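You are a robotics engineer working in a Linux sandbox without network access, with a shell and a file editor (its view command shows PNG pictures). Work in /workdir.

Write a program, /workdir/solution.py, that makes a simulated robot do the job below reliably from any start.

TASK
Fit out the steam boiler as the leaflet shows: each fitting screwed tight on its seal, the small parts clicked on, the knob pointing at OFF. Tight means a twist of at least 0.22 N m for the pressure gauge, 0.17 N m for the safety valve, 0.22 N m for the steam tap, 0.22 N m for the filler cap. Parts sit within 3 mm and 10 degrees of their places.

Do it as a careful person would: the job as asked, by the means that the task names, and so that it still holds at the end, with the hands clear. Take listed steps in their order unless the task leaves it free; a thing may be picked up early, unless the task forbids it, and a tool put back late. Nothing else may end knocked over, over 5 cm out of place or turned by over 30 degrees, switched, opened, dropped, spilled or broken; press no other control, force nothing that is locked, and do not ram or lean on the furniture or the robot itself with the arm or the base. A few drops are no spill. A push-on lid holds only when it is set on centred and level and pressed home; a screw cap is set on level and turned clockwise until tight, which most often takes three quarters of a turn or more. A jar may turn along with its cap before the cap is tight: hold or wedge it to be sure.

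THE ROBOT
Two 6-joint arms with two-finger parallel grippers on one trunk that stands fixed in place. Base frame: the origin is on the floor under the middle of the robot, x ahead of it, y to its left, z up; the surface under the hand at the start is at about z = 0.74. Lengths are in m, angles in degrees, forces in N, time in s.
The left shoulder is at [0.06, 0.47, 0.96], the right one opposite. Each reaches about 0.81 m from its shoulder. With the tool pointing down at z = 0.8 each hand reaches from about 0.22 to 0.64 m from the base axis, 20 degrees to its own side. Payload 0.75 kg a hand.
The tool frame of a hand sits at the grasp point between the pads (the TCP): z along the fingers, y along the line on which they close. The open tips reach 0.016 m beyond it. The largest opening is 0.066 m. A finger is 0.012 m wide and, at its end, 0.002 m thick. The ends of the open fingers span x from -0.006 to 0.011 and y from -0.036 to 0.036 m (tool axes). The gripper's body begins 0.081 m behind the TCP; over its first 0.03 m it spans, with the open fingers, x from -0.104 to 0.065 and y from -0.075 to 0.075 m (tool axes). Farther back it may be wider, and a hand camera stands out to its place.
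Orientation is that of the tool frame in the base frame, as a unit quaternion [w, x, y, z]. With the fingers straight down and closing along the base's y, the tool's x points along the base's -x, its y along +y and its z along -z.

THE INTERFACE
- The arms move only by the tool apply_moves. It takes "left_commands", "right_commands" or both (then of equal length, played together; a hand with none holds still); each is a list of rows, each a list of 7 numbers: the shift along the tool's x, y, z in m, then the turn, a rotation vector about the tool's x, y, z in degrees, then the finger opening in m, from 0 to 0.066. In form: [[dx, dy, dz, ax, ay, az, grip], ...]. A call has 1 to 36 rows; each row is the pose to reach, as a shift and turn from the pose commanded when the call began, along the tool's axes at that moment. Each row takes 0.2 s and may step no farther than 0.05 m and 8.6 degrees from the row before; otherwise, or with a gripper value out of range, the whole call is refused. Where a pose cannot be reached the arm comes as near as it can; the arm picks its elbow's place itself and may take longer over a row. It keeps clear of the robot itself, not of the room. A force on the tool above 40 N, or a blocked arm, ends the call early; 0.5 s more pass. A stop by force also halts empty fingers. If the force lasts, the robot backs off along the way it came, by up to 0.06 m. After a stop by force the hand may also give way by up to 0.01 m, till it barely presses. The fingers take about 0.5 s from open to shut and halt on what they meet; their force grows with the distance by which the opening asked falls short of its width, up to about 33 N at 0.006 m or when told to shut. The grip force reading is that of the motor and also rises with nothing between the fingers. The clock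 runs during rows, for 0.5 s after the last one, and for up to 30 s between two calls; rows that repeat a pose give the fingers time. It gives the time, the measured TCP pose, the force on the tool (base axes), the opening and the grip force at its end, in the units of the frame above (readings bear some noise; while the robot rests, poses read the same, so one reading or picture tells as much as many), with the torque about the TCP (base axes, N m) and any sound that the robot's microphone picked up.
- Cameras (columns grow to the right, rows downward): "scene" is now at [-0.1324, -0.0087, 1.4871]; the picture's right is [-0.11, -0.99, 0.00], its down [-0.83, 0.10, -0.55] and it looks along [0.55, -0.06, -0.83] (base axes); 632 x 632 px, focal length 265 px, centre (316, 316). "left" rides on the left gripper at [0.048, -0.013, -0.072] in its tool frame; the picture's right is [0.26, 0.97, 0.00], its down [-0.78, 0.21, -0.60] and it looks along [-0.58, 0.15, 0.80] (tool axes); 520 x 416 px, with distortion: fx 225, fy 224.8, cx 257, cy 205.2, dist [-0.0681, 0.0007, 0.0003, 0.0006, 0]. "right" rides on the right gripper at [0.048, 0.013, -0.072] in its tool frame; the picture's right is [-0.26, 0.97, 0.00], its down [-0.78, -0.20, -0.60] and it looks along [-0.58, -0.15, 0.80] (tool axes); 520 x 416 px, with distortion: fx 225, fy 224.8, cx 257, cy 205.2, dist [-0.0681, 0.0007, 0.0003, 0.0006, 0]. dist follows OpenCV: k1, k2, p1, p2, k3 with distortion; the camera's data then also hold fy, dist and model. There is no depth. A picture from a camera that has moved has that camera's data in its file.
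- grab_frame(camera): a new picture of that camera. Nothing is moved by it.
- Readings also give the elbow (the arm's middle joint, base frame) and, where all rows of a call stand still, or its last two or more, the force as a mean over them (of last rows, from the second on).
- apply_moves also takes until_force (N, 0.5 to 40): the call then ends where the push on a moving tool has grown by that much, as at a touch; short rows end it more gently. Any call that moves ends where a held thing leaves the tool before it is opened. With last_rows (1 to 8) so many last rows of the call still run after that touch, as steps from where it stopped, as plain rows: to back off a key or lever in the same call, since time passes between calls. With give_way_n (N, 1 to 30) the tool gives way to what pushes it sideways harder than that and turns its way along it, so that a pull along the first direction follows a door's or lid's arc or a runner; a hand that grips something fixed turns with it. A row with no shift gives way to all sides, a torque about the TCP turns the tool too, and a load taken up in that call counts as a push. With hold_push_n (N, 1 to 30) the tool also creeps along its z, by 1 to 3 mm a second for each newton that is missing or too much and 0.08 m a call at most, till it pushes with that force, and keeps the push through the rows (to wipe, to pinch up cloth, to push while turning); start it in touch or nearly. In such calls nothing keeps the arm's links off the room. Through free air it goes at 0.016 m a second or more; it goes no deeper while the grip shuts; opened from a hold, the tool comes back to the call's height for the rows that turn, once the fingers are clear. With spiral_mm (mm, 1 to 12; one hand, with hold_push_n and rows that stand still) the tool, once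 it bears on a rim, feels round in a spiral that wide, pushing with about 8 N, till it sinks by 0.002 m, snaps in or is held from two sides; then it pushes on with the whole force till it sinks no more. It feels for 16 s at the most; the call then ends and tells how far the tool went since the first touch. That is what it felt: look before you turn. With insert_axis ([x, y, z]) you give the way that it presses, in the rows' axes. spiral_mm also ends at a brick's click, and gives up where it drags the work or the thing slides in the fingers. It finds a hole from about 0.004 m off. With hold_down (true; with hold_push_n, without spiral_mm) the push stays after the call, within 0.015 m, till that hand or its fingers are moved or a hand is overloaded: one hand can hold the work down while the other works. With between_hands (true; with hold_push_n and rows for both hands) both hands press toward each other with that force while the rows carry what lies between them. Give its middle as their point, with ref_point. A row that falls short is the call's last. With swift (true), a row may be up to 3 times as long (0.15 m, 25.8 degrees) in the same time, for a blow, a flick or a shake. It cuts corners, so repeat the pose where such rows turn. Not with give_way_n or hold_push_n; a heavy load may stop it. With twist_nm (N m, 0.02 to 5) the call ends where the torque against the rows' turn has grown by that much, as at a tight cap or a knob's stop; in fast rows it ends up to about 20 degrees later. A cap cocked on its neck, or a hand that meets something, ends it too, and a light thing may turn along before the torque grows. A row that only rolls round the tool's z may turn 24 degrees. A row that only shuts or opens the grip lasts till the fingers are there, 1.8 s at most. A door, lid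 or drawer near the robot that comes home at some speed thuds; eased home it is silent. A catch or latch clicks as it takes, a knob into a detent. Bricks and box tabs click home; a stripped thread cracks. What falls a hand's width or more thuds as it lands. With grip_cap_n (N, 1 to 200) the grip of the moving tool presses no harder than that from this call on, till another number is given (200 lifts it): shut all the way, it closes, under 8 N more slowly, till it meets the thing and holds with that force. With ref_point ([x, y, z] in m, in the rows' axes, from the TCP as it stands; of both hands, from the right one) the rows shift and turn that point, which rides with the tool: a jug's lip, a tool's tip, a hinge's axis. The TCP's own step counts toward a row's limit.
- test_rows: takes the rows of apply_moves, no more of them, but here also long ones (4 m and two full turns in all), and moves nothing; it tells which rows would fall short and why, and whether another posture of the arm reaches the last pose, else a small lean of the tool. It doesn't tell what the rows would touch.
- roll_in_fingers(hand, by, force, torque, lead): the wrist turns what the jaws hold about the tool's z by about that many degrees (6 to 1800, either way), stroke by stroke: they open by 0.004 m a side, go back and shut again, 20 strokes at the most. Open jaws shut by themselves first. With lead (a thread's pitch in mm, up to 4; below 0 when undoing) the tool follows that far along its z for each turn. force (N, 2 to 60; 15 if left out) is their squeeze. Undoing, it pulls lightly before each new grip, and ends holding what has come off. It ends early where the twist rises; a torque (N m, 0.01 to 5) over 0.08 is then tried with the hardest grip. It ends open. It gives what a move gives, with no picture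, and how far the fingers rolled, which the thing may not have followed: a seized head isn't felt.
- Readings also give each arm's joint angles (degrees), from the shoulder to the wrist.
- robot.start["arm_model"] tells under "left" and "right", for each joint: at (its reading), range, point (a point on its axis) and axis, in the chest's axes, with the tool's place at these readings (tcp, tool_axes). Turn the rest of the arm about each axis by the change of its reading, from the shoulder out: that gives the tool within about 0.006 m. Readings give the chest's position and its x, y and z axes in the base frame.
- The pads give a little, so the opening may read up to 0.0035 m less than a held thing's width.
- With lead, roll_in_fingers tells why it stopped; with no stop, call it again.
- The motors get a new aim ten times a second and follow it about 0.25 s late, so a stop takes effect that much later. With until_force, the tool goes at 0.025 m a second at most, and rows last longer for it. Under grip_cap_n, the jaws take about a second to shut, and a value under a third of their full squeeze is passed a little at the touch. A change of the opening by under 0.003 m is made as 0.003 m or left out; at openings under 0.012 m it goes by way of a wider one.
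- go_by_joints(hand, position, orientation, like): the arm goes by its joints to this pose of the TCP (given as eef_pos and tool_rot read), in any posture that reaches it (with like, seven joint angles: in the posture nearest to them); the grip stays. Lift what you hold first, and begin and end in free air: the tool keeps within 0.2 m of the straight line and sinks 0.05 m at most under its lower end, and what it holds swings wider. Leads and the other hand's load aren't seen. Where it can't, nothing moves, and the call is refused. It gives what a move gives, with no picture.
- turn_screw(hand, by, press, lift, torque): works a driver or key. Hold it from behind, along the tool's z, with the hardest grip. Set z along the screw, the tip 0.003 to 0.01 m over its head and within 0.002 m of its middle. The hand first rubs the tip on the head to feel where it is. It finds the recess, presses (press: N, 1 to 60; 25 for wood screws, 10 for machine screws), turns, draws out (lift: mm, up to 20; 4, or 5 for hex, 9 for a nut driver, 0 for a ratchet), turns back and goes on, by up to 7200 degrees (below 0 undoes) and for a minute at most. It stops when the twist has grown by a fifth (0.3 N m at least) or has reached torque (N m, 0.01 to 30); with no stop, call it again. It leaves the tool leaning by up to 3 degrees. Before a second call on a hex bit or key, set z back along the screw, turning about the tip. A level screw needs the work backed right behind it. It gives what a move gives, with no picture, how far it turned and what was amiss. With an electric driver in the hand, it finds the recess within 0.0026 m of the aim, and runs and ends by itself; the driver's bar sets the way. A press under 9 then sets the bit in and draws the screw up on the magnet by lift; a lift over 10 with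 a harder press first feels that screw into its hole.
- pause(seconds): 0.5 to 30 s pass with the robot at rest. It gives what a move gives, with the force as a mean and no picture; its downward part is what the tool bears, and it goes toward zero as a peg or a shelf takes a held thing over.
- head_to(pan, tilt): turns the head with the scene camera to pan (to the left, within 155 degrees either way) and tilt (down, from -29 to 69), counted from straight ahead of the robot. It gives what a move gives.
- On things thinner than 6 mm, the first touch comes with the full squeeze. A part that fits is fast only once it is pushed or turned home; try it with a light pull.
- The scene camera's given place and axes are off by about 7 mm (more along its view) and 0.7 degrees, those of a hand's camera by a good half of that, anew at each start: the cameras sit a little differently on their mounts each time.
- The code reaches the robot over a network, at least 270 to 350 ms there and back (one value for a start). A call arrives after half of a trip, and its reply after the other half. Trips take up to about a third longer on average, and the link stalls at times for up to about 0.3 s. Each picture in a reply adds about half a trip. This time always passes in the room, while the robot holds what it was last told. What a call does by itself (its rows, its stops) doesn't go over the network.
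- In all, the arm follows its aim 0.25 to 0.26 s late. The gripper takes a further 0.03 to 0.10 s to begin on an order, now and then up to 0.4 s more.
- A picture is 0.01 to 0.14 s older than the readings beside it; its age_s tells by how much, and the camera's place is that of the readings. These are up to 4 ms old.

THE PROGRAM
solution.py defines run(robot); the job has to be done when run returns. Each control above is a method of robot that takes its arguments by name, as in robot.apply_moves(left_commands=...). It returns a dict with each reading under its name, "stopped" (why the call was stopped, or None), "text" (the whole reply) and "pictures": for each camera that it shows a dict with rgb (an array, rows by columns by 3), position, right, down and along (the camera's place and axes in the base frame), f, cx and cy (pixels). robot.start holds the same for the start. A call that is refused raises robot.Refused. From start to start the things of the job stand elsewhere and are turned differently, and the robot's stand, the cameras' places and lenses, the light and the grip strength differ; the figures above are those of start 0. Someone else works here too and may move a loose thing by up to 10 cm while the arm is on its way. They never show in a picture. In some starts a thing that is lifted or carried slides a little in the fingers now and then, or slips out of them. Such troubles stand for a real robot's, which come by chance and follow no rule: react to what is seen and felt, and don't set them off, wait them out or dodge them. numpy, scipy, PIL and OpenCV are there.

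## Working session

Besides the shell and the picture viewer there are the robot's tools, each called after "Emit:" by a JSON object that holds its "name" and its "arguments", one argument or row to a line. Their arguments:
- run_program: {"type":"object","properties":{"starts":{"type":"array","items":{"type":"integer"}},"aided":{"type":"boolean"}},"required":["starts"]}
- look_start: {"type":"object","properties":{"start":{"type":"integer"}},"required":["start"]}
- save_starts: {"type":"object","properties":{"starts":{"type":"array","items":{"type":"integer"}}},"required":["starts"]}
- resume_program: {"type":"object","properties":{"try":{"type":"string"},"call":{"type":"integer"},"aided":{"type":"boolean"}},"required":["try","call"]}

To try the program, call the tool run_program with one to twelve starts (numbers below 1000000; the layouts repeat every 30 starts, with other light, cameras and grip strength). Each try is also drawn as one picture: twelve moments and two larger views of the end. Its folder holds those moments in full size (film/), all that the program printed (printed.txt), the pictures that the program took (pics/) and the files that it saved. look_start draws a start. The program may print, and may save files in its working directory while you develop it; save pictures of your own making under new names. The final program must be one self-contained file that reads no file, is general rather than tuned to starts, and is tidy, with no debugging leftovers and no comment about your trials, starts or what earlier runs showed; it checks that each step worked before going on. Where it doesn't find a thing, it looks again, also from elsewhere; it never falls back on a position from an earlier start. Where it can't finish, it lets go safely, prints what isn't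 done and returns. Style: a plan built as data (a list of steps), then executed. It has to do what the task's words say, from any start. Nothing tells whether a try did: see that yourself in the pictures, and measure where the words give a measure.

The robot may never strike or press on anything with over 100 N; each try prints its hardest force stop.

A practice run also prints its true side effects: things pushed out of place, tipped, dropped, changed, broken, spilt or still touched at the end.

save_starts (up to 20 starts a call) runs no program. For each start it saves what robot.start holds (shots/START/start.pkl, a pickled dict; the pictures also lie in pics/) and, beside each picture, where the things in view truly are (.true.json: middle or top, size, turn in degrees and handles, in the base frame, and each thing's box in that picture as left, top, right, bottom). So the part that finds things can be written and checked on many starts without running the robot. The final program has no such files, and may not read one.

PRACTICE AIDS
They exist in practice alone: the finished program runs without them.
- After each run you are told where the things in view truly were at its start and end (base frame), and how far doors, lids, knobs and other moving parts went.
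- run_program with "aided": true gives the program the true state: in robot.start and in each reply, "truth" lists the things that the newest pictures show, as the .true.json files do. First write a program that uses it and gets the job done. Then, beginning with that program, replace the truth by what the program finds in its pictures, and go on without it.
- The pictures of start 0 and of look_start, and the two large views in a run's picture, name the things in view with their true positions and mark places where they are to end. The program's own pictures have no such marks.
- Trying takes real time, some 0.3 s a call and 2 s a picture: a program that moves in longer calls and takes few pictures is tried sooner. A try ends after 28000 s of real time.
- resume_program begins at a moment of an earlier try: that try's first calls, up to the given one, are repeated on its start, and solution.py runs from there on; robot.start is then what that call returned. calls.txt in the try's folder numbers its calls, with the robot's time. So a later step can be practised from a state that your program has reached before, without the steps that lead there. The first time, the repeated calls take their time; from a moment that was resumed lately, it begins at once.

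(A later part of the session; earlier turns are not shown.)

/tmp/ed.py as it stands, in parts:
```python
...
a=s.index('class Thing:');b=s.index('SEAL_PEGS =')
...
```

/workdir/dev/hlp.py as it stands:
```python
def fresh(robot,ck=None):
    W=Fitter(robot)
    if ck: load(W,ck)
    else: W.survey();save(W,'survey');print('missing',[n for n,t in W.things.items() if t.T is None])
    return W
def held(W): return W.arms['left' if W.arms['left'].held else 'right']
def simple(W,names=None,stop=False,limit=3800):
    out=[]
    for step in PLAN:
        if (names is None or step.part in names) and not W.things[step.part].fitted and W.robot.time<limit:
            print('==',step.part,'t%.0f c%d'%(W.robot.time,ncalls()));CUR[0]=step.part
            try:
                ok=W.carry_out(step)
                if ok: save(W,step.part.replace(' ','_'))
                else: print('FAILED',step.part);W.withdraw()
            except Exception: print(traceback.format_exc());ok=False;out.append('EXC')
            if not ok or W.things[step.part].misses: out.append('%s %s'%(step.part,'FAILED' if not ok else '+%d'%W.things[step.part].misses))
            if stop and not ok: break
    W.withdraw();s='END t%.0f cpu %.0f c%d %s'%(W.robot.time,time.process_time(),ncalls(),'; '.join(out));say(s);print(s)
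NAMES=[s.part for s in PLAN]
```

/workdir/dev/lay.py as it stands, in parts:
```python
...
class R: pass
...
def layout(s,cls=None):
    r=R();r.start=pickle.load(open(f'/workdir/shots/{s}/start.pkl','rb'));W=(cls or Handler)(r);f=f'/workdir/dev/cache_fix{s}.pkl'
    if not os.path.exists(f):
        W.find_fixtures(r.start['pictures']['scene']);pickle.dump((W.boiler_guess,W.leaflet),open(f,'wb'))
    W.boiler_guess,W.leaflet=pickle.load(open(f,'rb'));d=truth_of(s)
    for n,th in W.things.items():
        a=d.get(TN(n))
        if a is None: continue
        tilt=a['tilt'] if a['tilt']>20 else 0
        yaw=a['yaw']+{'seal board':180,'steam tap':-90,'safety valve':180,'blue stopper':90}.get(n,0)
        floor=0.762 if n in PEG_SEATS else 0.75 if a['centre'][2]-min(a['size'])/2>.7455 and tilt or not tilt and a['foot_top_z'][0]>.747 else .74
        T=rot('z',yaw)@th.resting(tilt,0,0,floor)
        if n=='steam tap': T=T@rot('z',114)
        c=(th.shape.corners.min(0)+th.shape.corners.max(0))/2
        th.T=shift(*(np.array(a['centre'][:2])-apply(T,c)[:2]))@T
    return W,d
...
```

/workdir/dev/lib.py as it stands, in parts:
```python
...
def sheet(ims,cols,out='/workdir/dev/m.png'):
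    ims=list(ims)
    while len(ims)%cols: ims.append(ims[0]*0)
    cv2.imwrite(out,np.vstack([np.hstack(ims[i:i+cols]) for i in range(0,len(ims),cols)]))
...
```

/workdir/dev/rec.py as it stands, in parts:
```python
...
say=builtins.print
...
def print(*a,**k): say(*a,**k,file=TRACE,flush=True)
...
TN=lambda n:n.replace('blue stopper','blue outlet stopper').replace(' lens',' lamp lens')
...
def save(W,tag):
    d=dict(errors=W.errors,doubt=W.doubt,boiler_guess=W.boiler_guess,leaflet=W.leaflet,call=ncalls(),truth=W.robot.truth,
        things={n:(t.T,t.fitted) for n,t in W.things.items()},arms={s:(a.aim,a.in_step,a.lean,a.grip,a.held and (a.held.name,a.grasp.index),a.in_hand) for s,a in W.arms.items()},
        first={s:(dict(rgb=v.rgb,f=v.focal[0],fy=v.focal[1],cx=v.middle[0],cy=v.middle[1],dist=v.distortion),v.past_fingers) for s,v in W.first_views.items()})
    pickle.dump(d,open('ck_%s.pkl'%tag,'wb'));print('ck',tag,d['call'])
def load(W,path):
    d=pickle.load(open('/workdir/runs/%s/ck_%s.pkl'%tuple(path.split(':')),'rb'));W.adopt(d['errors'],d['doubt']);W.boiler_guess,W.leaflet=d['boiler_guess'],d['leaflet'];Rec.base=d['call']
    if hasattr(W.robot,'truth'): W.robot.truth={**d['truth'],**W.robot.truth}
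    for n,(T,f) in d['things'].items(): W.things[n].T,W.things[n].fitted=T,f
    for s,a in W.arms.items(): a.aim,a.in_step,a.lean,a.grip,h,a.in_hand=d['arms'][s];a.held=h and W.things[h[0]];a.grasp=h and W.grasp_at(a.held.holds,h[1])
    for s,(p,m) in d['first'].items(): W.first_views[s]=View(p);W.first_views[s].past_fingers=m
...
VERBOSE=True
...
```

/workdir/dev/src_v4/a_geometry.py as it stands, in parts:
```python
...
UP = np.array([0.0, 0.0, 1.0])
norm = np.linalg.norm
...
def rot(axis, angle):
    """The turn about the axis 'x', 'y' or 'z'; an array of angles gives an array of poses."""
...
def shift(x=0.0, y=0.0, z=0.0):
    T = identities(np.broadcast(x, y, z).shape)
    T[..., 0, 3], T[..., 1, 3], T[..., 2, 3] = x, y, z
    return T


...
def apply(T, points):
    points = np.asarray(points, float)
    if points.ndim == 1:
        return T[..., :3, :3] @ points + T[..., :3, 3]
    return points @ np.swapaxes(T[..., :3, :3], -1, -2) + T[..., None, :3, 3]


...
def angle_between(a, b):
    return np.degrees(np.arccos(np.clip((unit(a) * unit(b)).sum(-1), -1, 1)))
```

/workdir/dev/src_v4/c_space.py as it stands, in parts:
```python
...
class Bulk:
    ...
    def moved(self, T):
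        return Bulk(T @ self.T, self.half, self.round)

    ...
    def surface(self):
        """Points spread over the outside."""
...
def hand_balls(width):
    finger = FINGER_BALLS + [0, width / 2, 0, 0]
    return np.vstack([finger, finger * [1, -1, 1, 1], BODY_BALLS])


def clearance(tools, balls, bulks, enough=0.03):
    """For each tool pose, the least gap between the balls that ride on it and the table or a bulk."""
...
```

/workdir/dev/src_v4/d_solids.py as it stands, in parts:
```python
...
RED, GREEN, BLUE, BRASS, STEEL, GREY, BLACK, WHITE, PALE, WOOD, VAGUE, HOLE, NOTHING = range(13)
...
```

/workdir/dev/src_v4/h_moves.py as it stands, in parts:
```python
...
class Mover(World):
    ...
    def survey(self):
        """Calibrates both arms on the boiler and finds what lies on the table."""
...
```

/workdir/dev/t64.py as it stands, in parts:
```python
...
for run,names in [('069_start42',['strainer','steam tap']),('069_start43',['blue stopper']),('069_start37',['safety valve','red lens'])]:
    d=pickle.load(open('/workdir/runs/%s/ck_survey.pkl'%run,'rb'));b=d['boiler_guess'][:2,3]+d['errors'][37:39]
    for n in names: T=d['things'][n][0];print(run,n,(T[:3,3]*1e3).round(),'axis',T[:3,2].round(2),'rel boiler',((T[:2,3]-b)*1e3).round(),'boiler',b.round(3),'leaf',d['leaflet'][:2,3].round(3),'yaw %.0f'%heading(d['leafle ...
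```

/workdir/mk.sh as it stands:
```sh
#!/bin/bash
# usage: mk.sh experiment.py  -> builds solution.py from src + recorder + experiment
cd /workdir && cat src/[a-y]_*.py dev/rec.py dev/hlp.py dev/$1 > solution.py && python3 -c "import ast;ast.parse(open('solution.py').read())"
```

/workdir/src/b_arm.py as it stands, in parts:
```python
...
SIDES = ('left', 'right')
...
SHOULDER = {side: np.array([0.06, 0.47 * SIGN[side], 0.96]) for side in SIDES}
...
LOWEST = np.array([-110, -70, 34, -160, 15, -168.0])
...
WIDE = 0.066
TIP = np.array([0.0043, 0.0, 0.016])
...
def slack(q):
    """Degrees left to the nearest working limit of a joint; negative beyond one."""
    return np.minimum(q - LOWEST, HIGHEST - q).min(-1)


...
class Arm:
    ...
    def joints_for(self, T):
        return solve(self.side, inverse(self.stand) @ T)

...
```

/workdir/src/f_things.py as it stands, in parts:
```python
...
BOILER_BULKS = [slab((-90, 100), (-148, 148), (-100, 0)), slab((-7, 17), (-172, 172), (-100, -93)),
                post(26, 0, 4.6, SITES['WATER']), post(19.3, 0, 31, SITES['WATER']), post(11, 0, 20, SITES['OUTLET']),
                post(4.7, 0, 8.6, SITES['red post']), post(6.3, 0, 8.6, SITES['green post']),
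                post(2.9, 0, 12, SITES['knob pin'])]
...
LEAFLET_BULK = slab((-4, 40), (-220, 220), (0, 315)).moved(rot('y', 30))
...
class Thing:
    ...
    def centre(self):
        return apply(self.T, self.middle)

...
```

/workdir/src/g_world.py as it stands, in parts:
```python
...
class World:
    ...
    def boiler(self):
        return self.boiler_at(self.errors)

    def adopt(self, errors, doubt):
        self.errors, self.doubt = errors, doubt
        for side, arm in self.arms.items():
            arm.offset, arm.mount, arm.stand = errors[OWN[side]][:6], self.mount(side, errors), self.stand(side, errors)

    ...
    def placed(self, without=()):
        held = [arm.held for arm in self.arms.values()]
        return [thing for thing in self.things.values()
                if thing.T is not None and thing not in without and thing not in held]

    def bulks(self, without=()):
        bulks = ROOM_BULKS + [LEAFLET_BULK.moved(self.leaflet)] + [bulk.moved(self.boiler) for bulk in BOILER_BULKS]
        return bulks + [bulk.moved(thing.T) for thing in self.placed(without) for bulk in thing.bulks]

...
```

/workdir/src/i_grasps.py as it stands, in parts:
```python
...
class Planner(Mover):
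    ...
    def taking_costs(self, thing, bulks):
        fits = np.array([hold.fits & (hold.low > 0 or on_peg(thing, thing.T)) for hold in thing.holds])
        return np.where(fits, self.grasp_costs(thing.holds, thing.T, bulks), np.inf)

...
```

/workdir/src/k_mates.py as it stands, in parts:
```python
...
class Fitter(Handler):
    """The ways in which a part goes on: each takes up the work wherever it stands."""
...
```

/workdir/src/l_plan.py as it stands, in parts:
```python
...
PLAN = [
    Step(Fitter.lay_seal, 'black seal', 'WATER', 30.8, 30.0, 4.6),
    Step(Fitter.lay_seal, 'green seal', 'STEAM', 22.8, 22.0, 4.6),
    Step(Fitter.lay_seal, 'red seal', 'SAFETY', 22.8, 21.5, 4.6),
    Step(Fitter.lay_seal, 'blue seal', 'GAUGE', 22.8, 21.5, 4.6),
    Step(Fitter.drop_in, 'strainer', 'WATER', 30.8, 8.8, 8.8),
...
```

```bash
cd /workdir/dev && cat > cases.py <<'E'
from lay import *
def case(tag):
    if '_' in str(tag):
        r=R();r.start=pickle.load(open('/workdir/shots/0/start.pkl','rb'));W=Fitter(r)
        d=pickle.load(open('/workdir/runs/%s/ck_survey.pkl'%tag,'rb'));W.adopt(d['errors'],d['doubt']);W.boiler_guess,W.leaflet=d['boiler_guess'],d['leaflet']
        for n,(T,f) in d['things'].items(): W.things[n].T=T
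        return W
    return layout(int(tag),Fitter)[0]
COL={RED:(0,0,255),GREEN:(0,160,0),BLUE:(255,0,0),BRASS:(0,170,220),STEEL:(150,150,150),BLACK:(0,0,0),PALE:(200,120,200),WOOD:(150,200,230)}
def draw(W,title='',mark=(),size=(500,260),k=380):
    im=np.full((size[1],size[0],3),255,np.uint8)
    f=lambda p:np.c_[size[0]/2-p[:,1]*k,size[1]-(p[:,0]-.2)*k].round().astype(np.int32)
    for b in [LEAFLET_BULK.moved(W.leaflet)]+[x.moved(W.boiler) for x in BOILER_BULKS]: cv2.polylines(im,[cv2.convexHull(f(b.surface()))],True,(90,90,90))
    for th in W.placed():
        for b in th.bulks: cv2.fillPoly(im,[cv2.convexHull(f(b.moved(th.T).surface()))],COL[th.colour])
    for n in mark: cv2.circle(im,tuple(f(W.things[n].centre[None])[0].tolist()),17,(255,0,255),1)
    for s in SIDES:
        for r in(.6,.7): cv2.circle(im,tuple(f(SHOULDER[s][None])[0].tolist()),int(r*k),(210,210,210))
    cv2.putText(im,title,(3,14),0,.42,(0,0,0),1);cv2.rectangle(im,(0,0),(size[0]-1,size[1]-1),0);return im
E
cat > t70.py <<'E'
from cases import *
ims=[]
for s in sys.argv[2:]:
    W=case(s);bad=[];o=[]
    for st in PLAN[4:]:
        th=W.things[st.part]
        if th.T is None: continue
        c=W.taking_costs(th,W.bulks([th])).min()
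        if c>3.5: bad.append(th.name);o.append('%s %.1f %s'%(th.name,c,((th.centre-W.boiler[:3,3])[:2]*1e3).round()))
    print(s,W.boiler[:2,3].round(2),o,flush=True)
    if bad: ims.append(draw(W,s+' '+', '.join(bad),bad))
pickle.dump(ims,open(sys.argv[1],'wb'))
E
(python3 t70.py /tmp/a.pkl $(seq 0 17) > /tmp/a.txt & python3 t70.py /tmp/b.pkl $(seq 18 29) 069_start42 069_start43 069_start37 > /tmp/b.txt; wait); cat /tmp/a.txt /tmp/b.txt; python3 -c "
from lib import *
ims=pickle.load(open('/tmp/a.pkl','rb'))+pickle.load(open('/tmp/b.pkl','rb'));print(len(ims));sheet(ims,3,'/tmp/m.png')"
```

```text
0 [ 0.44 -0.  ] ['red lens inf [161.  43.]']
1 [0.49 0.05] ['steam tap inf [136. -96.]']
2 [ 0.48 -0.05] ['steam tap inf [191. -33.]']
3 [ 0.48 -0.05] []
4 [0.5  0.06] ['blue stopper inf [  17. -168.]']
5 [0.45 0.06] ['pressure gauge inf [ 158. -138.]']
6 [0.49 0.06] []
7 [0.45 0.1 ] ['safety valve inf [-123.  -45.]']
8 [ 0.44 -0.05] []
9 [0.49 0.06] ['steam tap inf [ 158. -210.]']
10 [0.45 0.06] ['pressure gauge inf [143. -45.]', 'red lens inf [148. 121.]']
11 [ 0.45 -0.09] ['steam tap inf [146. -20.]']
12 [ 0.44 -0.09] []
13 [ 0.45 -0.04] ['blue stopper inf [ 147. -150.]']
14 [0.43 0.12] ['filler cap inf [ 165. -109.]', 'safety valve inf [ -30. -202.]', 'blue stopper inf [ -50. -173.]']
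15 [ 0.44 -0.02] []
16 [0.51 0.04] []
17 [ 0.48 -0.05] []
18 [ 0.49 -0.1 ] ['pressure gauge inf [160. -52.]']
19 [0.44 0.05] []
20 [0.49 0.06] ['blue stopper inf [ 147. -182.]']
21 [0.51 0.07] ['safety valve inf [ 206. -321.]', 'steam tap inf [  60. -210.]']
22 [ 0.44 -0.  ] ['pressure gauge inf [ 127. -143.]']
23 [0.53 0.01] ['steam tap inf [ 141. -404.]']
24 [0.45 0.05] ['steam tap inf [151.  29.]', 'pressure gauge inf [ 156. -116.]']
25 [ 0.53 -0.04] ['steam tap inf [ 186. -367.]', 'blue stopper inf [ -29. -171.]']
26 [0.51 0.02] []
27 [ 0.49 -0.05] ['steam tap inf [  22. -178.]']
28 [0.5 0. ] ['steam tap inf [  70. -202.]', 'pressure gauge inf [ 137. -108.]']
29 [0.48 0.05] ['steam tap inf [ 144. -179.]']
069_start42 [ 0.43 -0.09] ['strainer inf [141.  87.]', 'steam tap inf [ 156. -106.]']
069_start43 [ 0.44 -0.05] ['blue stopper inf [ 153. -147.]']
069_start37 [0.44 0.1 ] ['safety valve inf [-114.  -48.]', 'red lens inf [162. -32.]']
24
```

View /tmp/m.png

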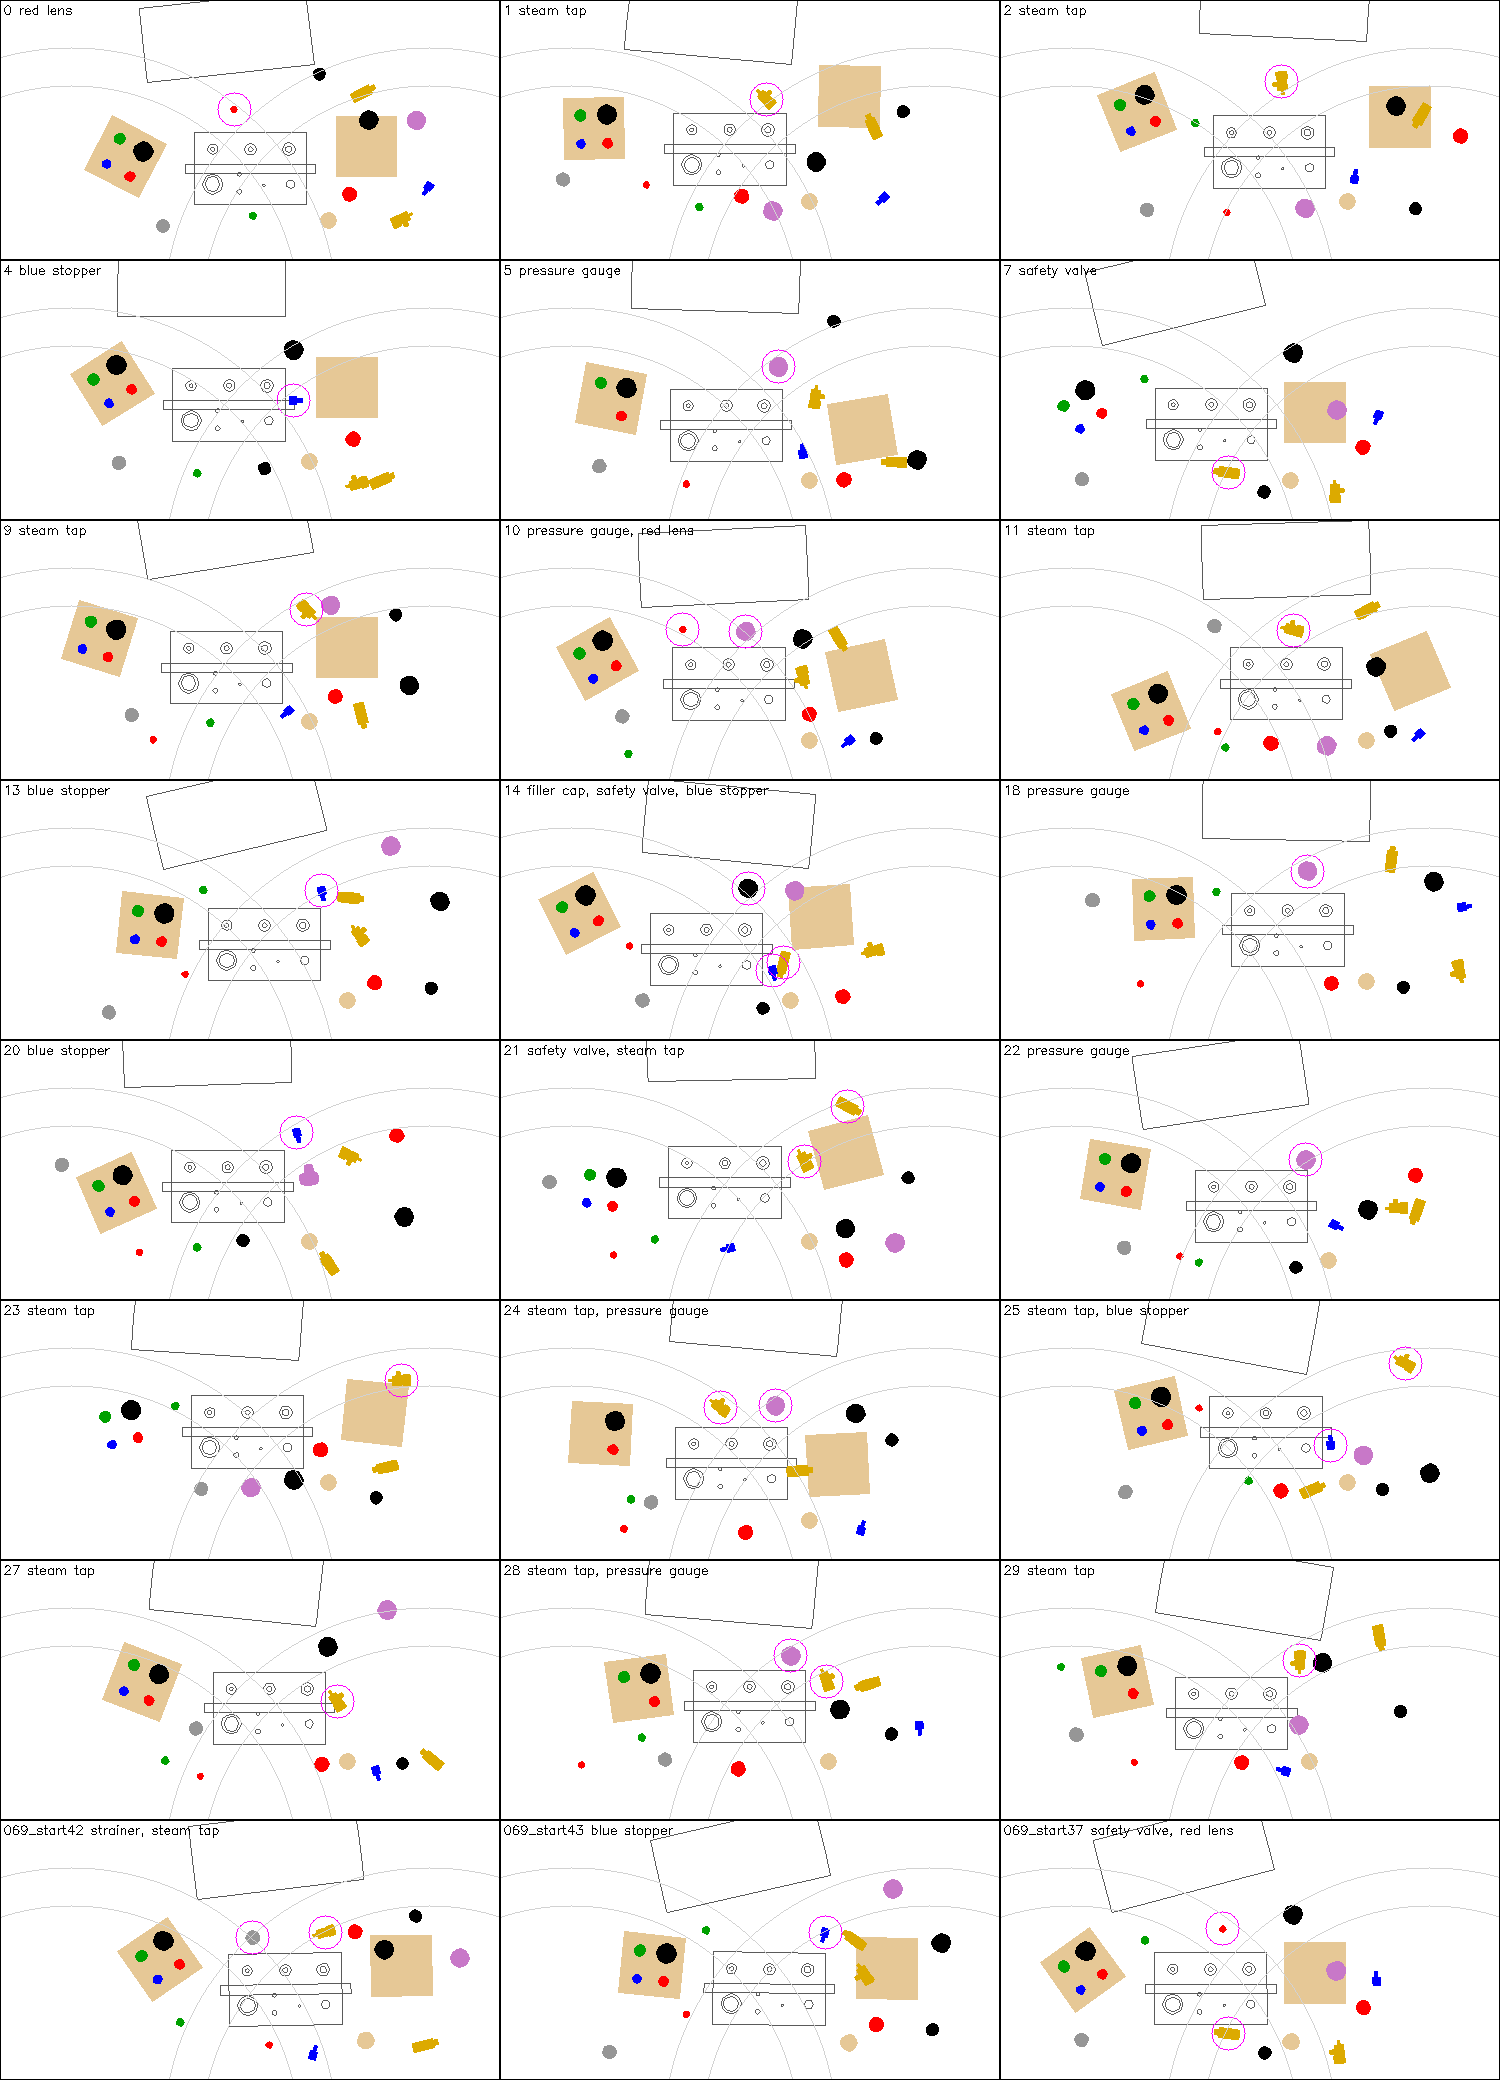

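```bash
cd /workdir/dev && cat > t71.py <<'E'
from cases import *
import lib
CASES=[('0','red lens'),('1','steam tap'),('2','steam tap'),('4','blue stopper'),('5','pressure gauge'),('7','safety valve'),('9','steam tap'),('10','pressure gauge'),('10','red lens'),('11','steam tap'),('13','blue stopper'),('14','filler cap'),('14','safety valve'),('14','blue stopper'),('18','pressure gauge'),('20','blue stopper'),('21','safety valve'),('21','steam tap'),('22','pressure gauge'),('23','steam tap'),('24','steam tap'),('24','pressure gauge'),('25','steam tap'),('25','blue stopper'),('27','steam tap'),('28','steam tap'),('28','pressure gauge'),('29','steam tap'),('069_start42','strainer'),('069_start42','steam tap'),('069_start43','blue stopper'),('069_start37','safety valve'),('069_start37','red lens')]
if __name__=='__main__':
  rng=np.random.default_rng(0)
  for s,n in CASES[int(sys.argv[1])::2]:
    W=case(s);th=W.things[n];o=[]
    bulks=W.bulks([th]);own=[b.moved(th.T) for b in th.bulks]
    N=60000;tilt=np.degrees(np.arccos(rng.uniform(0.1,1,N)));R_=rot('z',rng.uniform(0,360,N))@rot('y',180-tilt)@rot('z',rng.uniform(0,360,N))
    top=max(b.surface()[:,2].max() for b in own)
    for elbow in (34,20):
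      lib.LOWEST[2]=elbow
      for mode in('grasp','touch'):
        if mode=='grasp':
            c=apply(th.T,np.c_[np.zeros((N,2)),rng.uniform(.15,.85,N)*th.height]);width=min(WIDE,max(h.width for h in th.holds)+.012);T=shift(*c.T)@R_@shift(-TIP[0],0,-TIP[2]+rng.uniform(.002,.006,N))
        else:
            c=np.r_[th.centre[:2],top];width=0;T=shift(*c)@R_@shift(-TIP[0],0,-TIP[2]-.002)
        res=[]
        for arm in W.arms.values():
            ok=np.flatnonzero(slack(arm.joints_for(T))>0)
            if len(ok):
                room=clearance(T[ok],hand_balls(width),bulks);k=room>.002
                if mode=='grasp' and k.any(): k[k]=clearance(T[ok[k]],hand_balls(width),own)>0
                res+=list(zip(ok[k],room[k]))
        if not res: o.append('%s none'%mode);continue
        i,room=np.array(res).T;i=i.astype(int);skew=np.abs(90-angle_between(T[i,:3,1],th.T[:3,2]));side=np.abs(90-angle_between(T[i,:3,1],UP))
        o.append('%s n%d room %.0f'%(mode,len(i),room.max()*1e3)+(' skew %.0f'%skew.min() if mode=='grasp' else ' tilt %.0f'%tilt[i].min()))
    print(s,n,'|',' | '.join(o),flush=True)
E
(python3 t71.py 0 > /tmp/a.txt & python3 t71.py 1 > /tmp/b.txt; wait); paste -d'\n' /tmp/a.txt /tmp/b.txt
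```

```text
0 red lens | grasp none | touch none | grasp none | touch none
1 steam tap | grasp none | touch none | grasp none | touch none
2 steam tap | grasp none | touch none | grasp none | touch none
4 blue stopper | grasp n832 room 9 skew 0 | touch n4927 room 17 tilt 10 | grasp n883 room 9 skew 0 | touch n4927 room 17 tilt 10
5 pressure gauge | grasp n243 room 18 skew 1 | touch n2586 room 30 tilt 21 | grasp n254 room 22 skew 1 | touch n2586 room 30 tilt 21
7 safety valve | grasp n419 room 6 skew 0 | touch n6425 room 28 tilt 1 | grasp n409 room 7 skew 0 | touch n6425 room 28 tilt 1
9 steam tap | grasp n51 room 5 skew 0 | touch n3248 room 29 tilt 22 | grasp n42 room 5 skew 2 | touch n3248 room 29 tilt 22
10 pressure gauge | grasp none | touch none | grasp none | touch none
10 red lens | grasp n69 room 8 skew 4 | touch n1433 room 20 tilt 6 | grasp n72 room 9 skew 4 | touch n1433 room 20 tilt 6
11 steam tap | grasp none | touch n15 room 7 tilt 16 | grasp none | touch n15 room 7 tilt 16
13 blue stopper | grasp n53 room 7 skew 6 | touch n2292 room 23 tilt 3 | grasp n39 room 5 skew 3 | touch n2292 room 23 tilt 3
14 filler cap | grasp none | touch n58 room 11 tilt 43 | grasp none | touch n58 room 11 tilt 43
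14 safety valve | grasp n767 room 10 skew 0 | touch n12722 room 28 tilt 0 | grasp n741 room 10 skew 0 | touch n12722 room 28 tilt 0
14 blue stopper | grasp n1 room 2 skew 75 | touch n4909 room 10 tilt 6 | grasp n1 room 3 skew 72 | touch n4909 room 10 tilt 6
18 pressure gauge | grasp none | touch n40 room 6 tilt 20 | grasp none | touch n40 room 6 tilt 20
20 blue stopper | grasp n120 room 8 skew 1 | touch n1272 room 24 tilt 24 | grasp n114 room 7 skew 1 | touch n1272 room 24 tilt 24
21 safety valve | grasp n176 room 9 skew 0 | touch n3401 room 29 tilt 27 | grasp n172 room 10 skew 1 | touch n3401 room 29 tilt 27
21 steam tap | grasp n381 room 10 skew 0 | touch n8154 room 30 tilt 2 | grasp n369 room 10 skew 0 | touch n8154 room 30 tilt 2
22 pressure gauge | grasp n570 room 19 skew 3 | touch n5050 room 23 tilt 5 | grasp n568 room 21 skew 3 | touch n5055 room 23 tilt 4
23 steam tap | grasp n3 room 3 skew 28 | touch n10674 room 29 tilt 6 | grasp n8 room 7 skew 29 | touch n10674 room 29 tilt 6
24 steam tap | grasp none | touch none | grasp none | touch none
24 pressure gauge | grasp n35 room 12 skew 28 | touch n1292 room 24 tilt 24 | grasp n34 room 12 skew 27 | touch n1292 room 24 tilt 24
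25 steam tap | grasp n307 room 12 skew 0 | touch n7273 room 30 tilt 18 | grasp n301 room 13 skew 0 | touch n7273 room 30 tilt 18
25 blue stopper | grasp n27 room 6 skew 18 | touch n4329 room 22 tilt 7 | grasp n21 room 6 skew 12 | touch n4329 room 22 tilt 7
27 steam tap | grasp n451 room 10 skew 0 | touch n10125 room 30 tilt 0 | grasp n470 room 10 skew 0 | touch n10125 room 30 tilt 0
28 steam tap | grasp n463 room 13 skew 0 | touch n7504 room 30 tilt 0 | grasp n449 room 12 skew 0 | touch n7504 room 30 tilt 0
28 pressure gauge | grasp n1 room 5 skew 43 | touch n2 room 3 tilt 53 | grasp none | touch n2 room 3 tilt 53
29 steam tap | grasp none | touch n1193 room 17 tilt 17 | grasp none | touch n1193 room 17 tilt 17
069_start42 strainer | grasp none | touch none | grasp none | touch none
069_start42 steam tap | grasp n33 room 7 skew 0 | touch n2925 room 30 tilt 0 | grasp n37 room 10 skew 0 | touch n2925 room 30 tilt 0
069_start43 blue stopper | grasp n174 room 10 skew 0 | touch n3498 room 24 tilt 2 | grasp n168 room 10 skew 1 | touch n3498 room 24 tilt 2
069_start37 safety valve | grasp n11 room 3 skew 20 | touch n3769 room 20 tilt 9 | grasp n8 room 2 skew 7 | touch n3769 room 20 tilt 9
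069_start37 red lens | grasp none | touch none | grasp none | touch none
```

```bash
cd /workdir && python3 -c "
import json
d=json.load(open('shots/0/pics/000_scene.true.json'))
print({k:v for k,v in d.items() if k!='things'})
for a in d['things']: print({k:v for k,v in a.items() if k!='box'})
" | cut -c1-330; ls runs/069_start36 | grep -v '^fit\|^ck' ; ls runs/069_start36/film
```

```text
{'time_s': 0.0}
{'name': 'blue seal', 'centre': [0.454, 0.379, 0.764], 'size': [0.024, 0.024, 0.004], 'yaw': -118.0, 'tilt': 0, 'foot_top_z': [0.762, 0.766]}
{'name': 'red seal', 'centre': [0.421, 0.317, 0.764], 'size': [0.027, 0.027, 0.004], 'yaw': -118.0, 'tilt': 0, 'foot_top_z': [0.762, 0.766]}
{'name': 'green seal', 'centre': [0.52, 0.344, 0.764], 'size': [0.03, 0.03, 0.004], 'yaw': -118.0, 'tilt': 0, 'foot_top_z': [0.762, 0.766]}
{'name': 'black seal', 'centre': [0.487, 0.282, 0.764], 'size': [0.052, 0.052, 0.004], 'yaw': -118.0, 'tilt': 0, 'foot_top_z': [0.762, 0.766]}
{'name': 'strainer', 'centre': [0.291, 0.23, 0.759], 'size': [0.036, 0.036, 0.038], 'yaw': 105.0, 'tilt': 0, 'foot_top_z': [0.74, 0.778]}
{'name': 'pressure gauge', 'centre': [0.568, -0.437, 0.762], 'size': [0.05, 0.05, 0.045], 'yaw': 49.0, 'tilt': 0, 'foot_top_z': [0.74, 0.785]}
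{'name': 'safety valve', 'centre': [0.642, -0.297, 0.753], 'size': [0.025, 0.028, 0.066], 'yaw': 118.0, 'tilt': 89, 'foot_top_z': [0.74, 0.765]}
{'name': 'steam tap', 'centre': [0.306, -0.402, 0.751], 'size': [0.04, 0.032, 0.057], 'yaw': 27.0, 'tilt': 95, 'foot_top_z': [0.726, 0.777]}
{'name': 'filler cap', 'centre': [0.57, -0.311, 0.773], 'size': [0.05, 0.05, 0.046], 'yaw': 96.0, 'tilt': 0, 'foot_top_z': [0.75, 0.796]}
{'name': 'red handwheel', 'centre': [0.374, -0.261, 0.748], 'size': [0.039, 0.039, 0.016], 'yaw': -95.0, 'tilt': 0, 'foot_top_z': [0.74, 0.756]}
{'name': 'green lamp lens', 'centre': [0.317, -0.006, 0.748], 'size': [0.02, 0.02, 0.017], 'yaw': -40.0, 'tilt': 0, 'foot_top_z': [0.74, 0.757]}
{'name': 'heat knob', 'centre': [0.69, -0.181, 0.75], 'size': [0.033, 0.033, 0.02], 'yaw': -176.0, 'tilt': 0, 'foot_top_z': [0.74, 0.76]}
{'name': 'blue outlet stopper', 'centre': [0.388, -0.465, 0.75], 'size': [0.02, 0.02, 0.036], 'yaw': -123.0, 'tilt': 91, 'foot_top_z': [0.738, 0.762]}
{'name': 'stopper stand', 'centre': [0.305, -0.205, 0.75], 'size': [0.044, 0.044, 0.02], 'yaw': -90.0, 'tilt': 0, 'foot_top_z': [0.74, 0.76]}
{'name': 'seal board', 'centre': [0.473, 0.329, 0.754], 'size': [0.16, 0.16, 0.028], 'yaw': -118.0, 'tilt': 0, 'foot_top_z': [0.74, 0.768]}
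calls.txt
film
film.png
log.pkl
pics
printed.txt
solution.py
trace.txt
00_0s.png
01_83s.png
02_163s.png
03_321s.png
04_613s.png
05_840s.png
06_1156s.png
07_1425s.png
08_1947s.png
09_2672s.png
10_2961s.png
11_3332s.png
```

```bash
cd /workdir && cat > dev/e28.py <<'E'
def main(robot):
    global VERBOSE;VERBOSE=False
    W=Fitter(robot);W.survey();save(W,'survey');o=[]
    for n,t in W.things.items():
        a=robot.truth.get(TN(n))
        if t.T is None or a is None: o.append('%s %s/%s'%(n,'MISSING' if t.T is None else 'ok',a and a['centre']));continue
        e=norm(apply(t.T,t.shape.centre)[:2]-a['centre'][:2])*1e3;dt=abs(angle_between(t.T[:3,2],UP)-a['tilt'])
        if e>14 or dt>20: o.append('%s e%.0f dt%.0f'%(n,e,dt))
    say('t%.0f cpu%.0f'%(robot.time,time.process_time()),o)
E
./mk.sh e28.py
```

```text
(no output)
```

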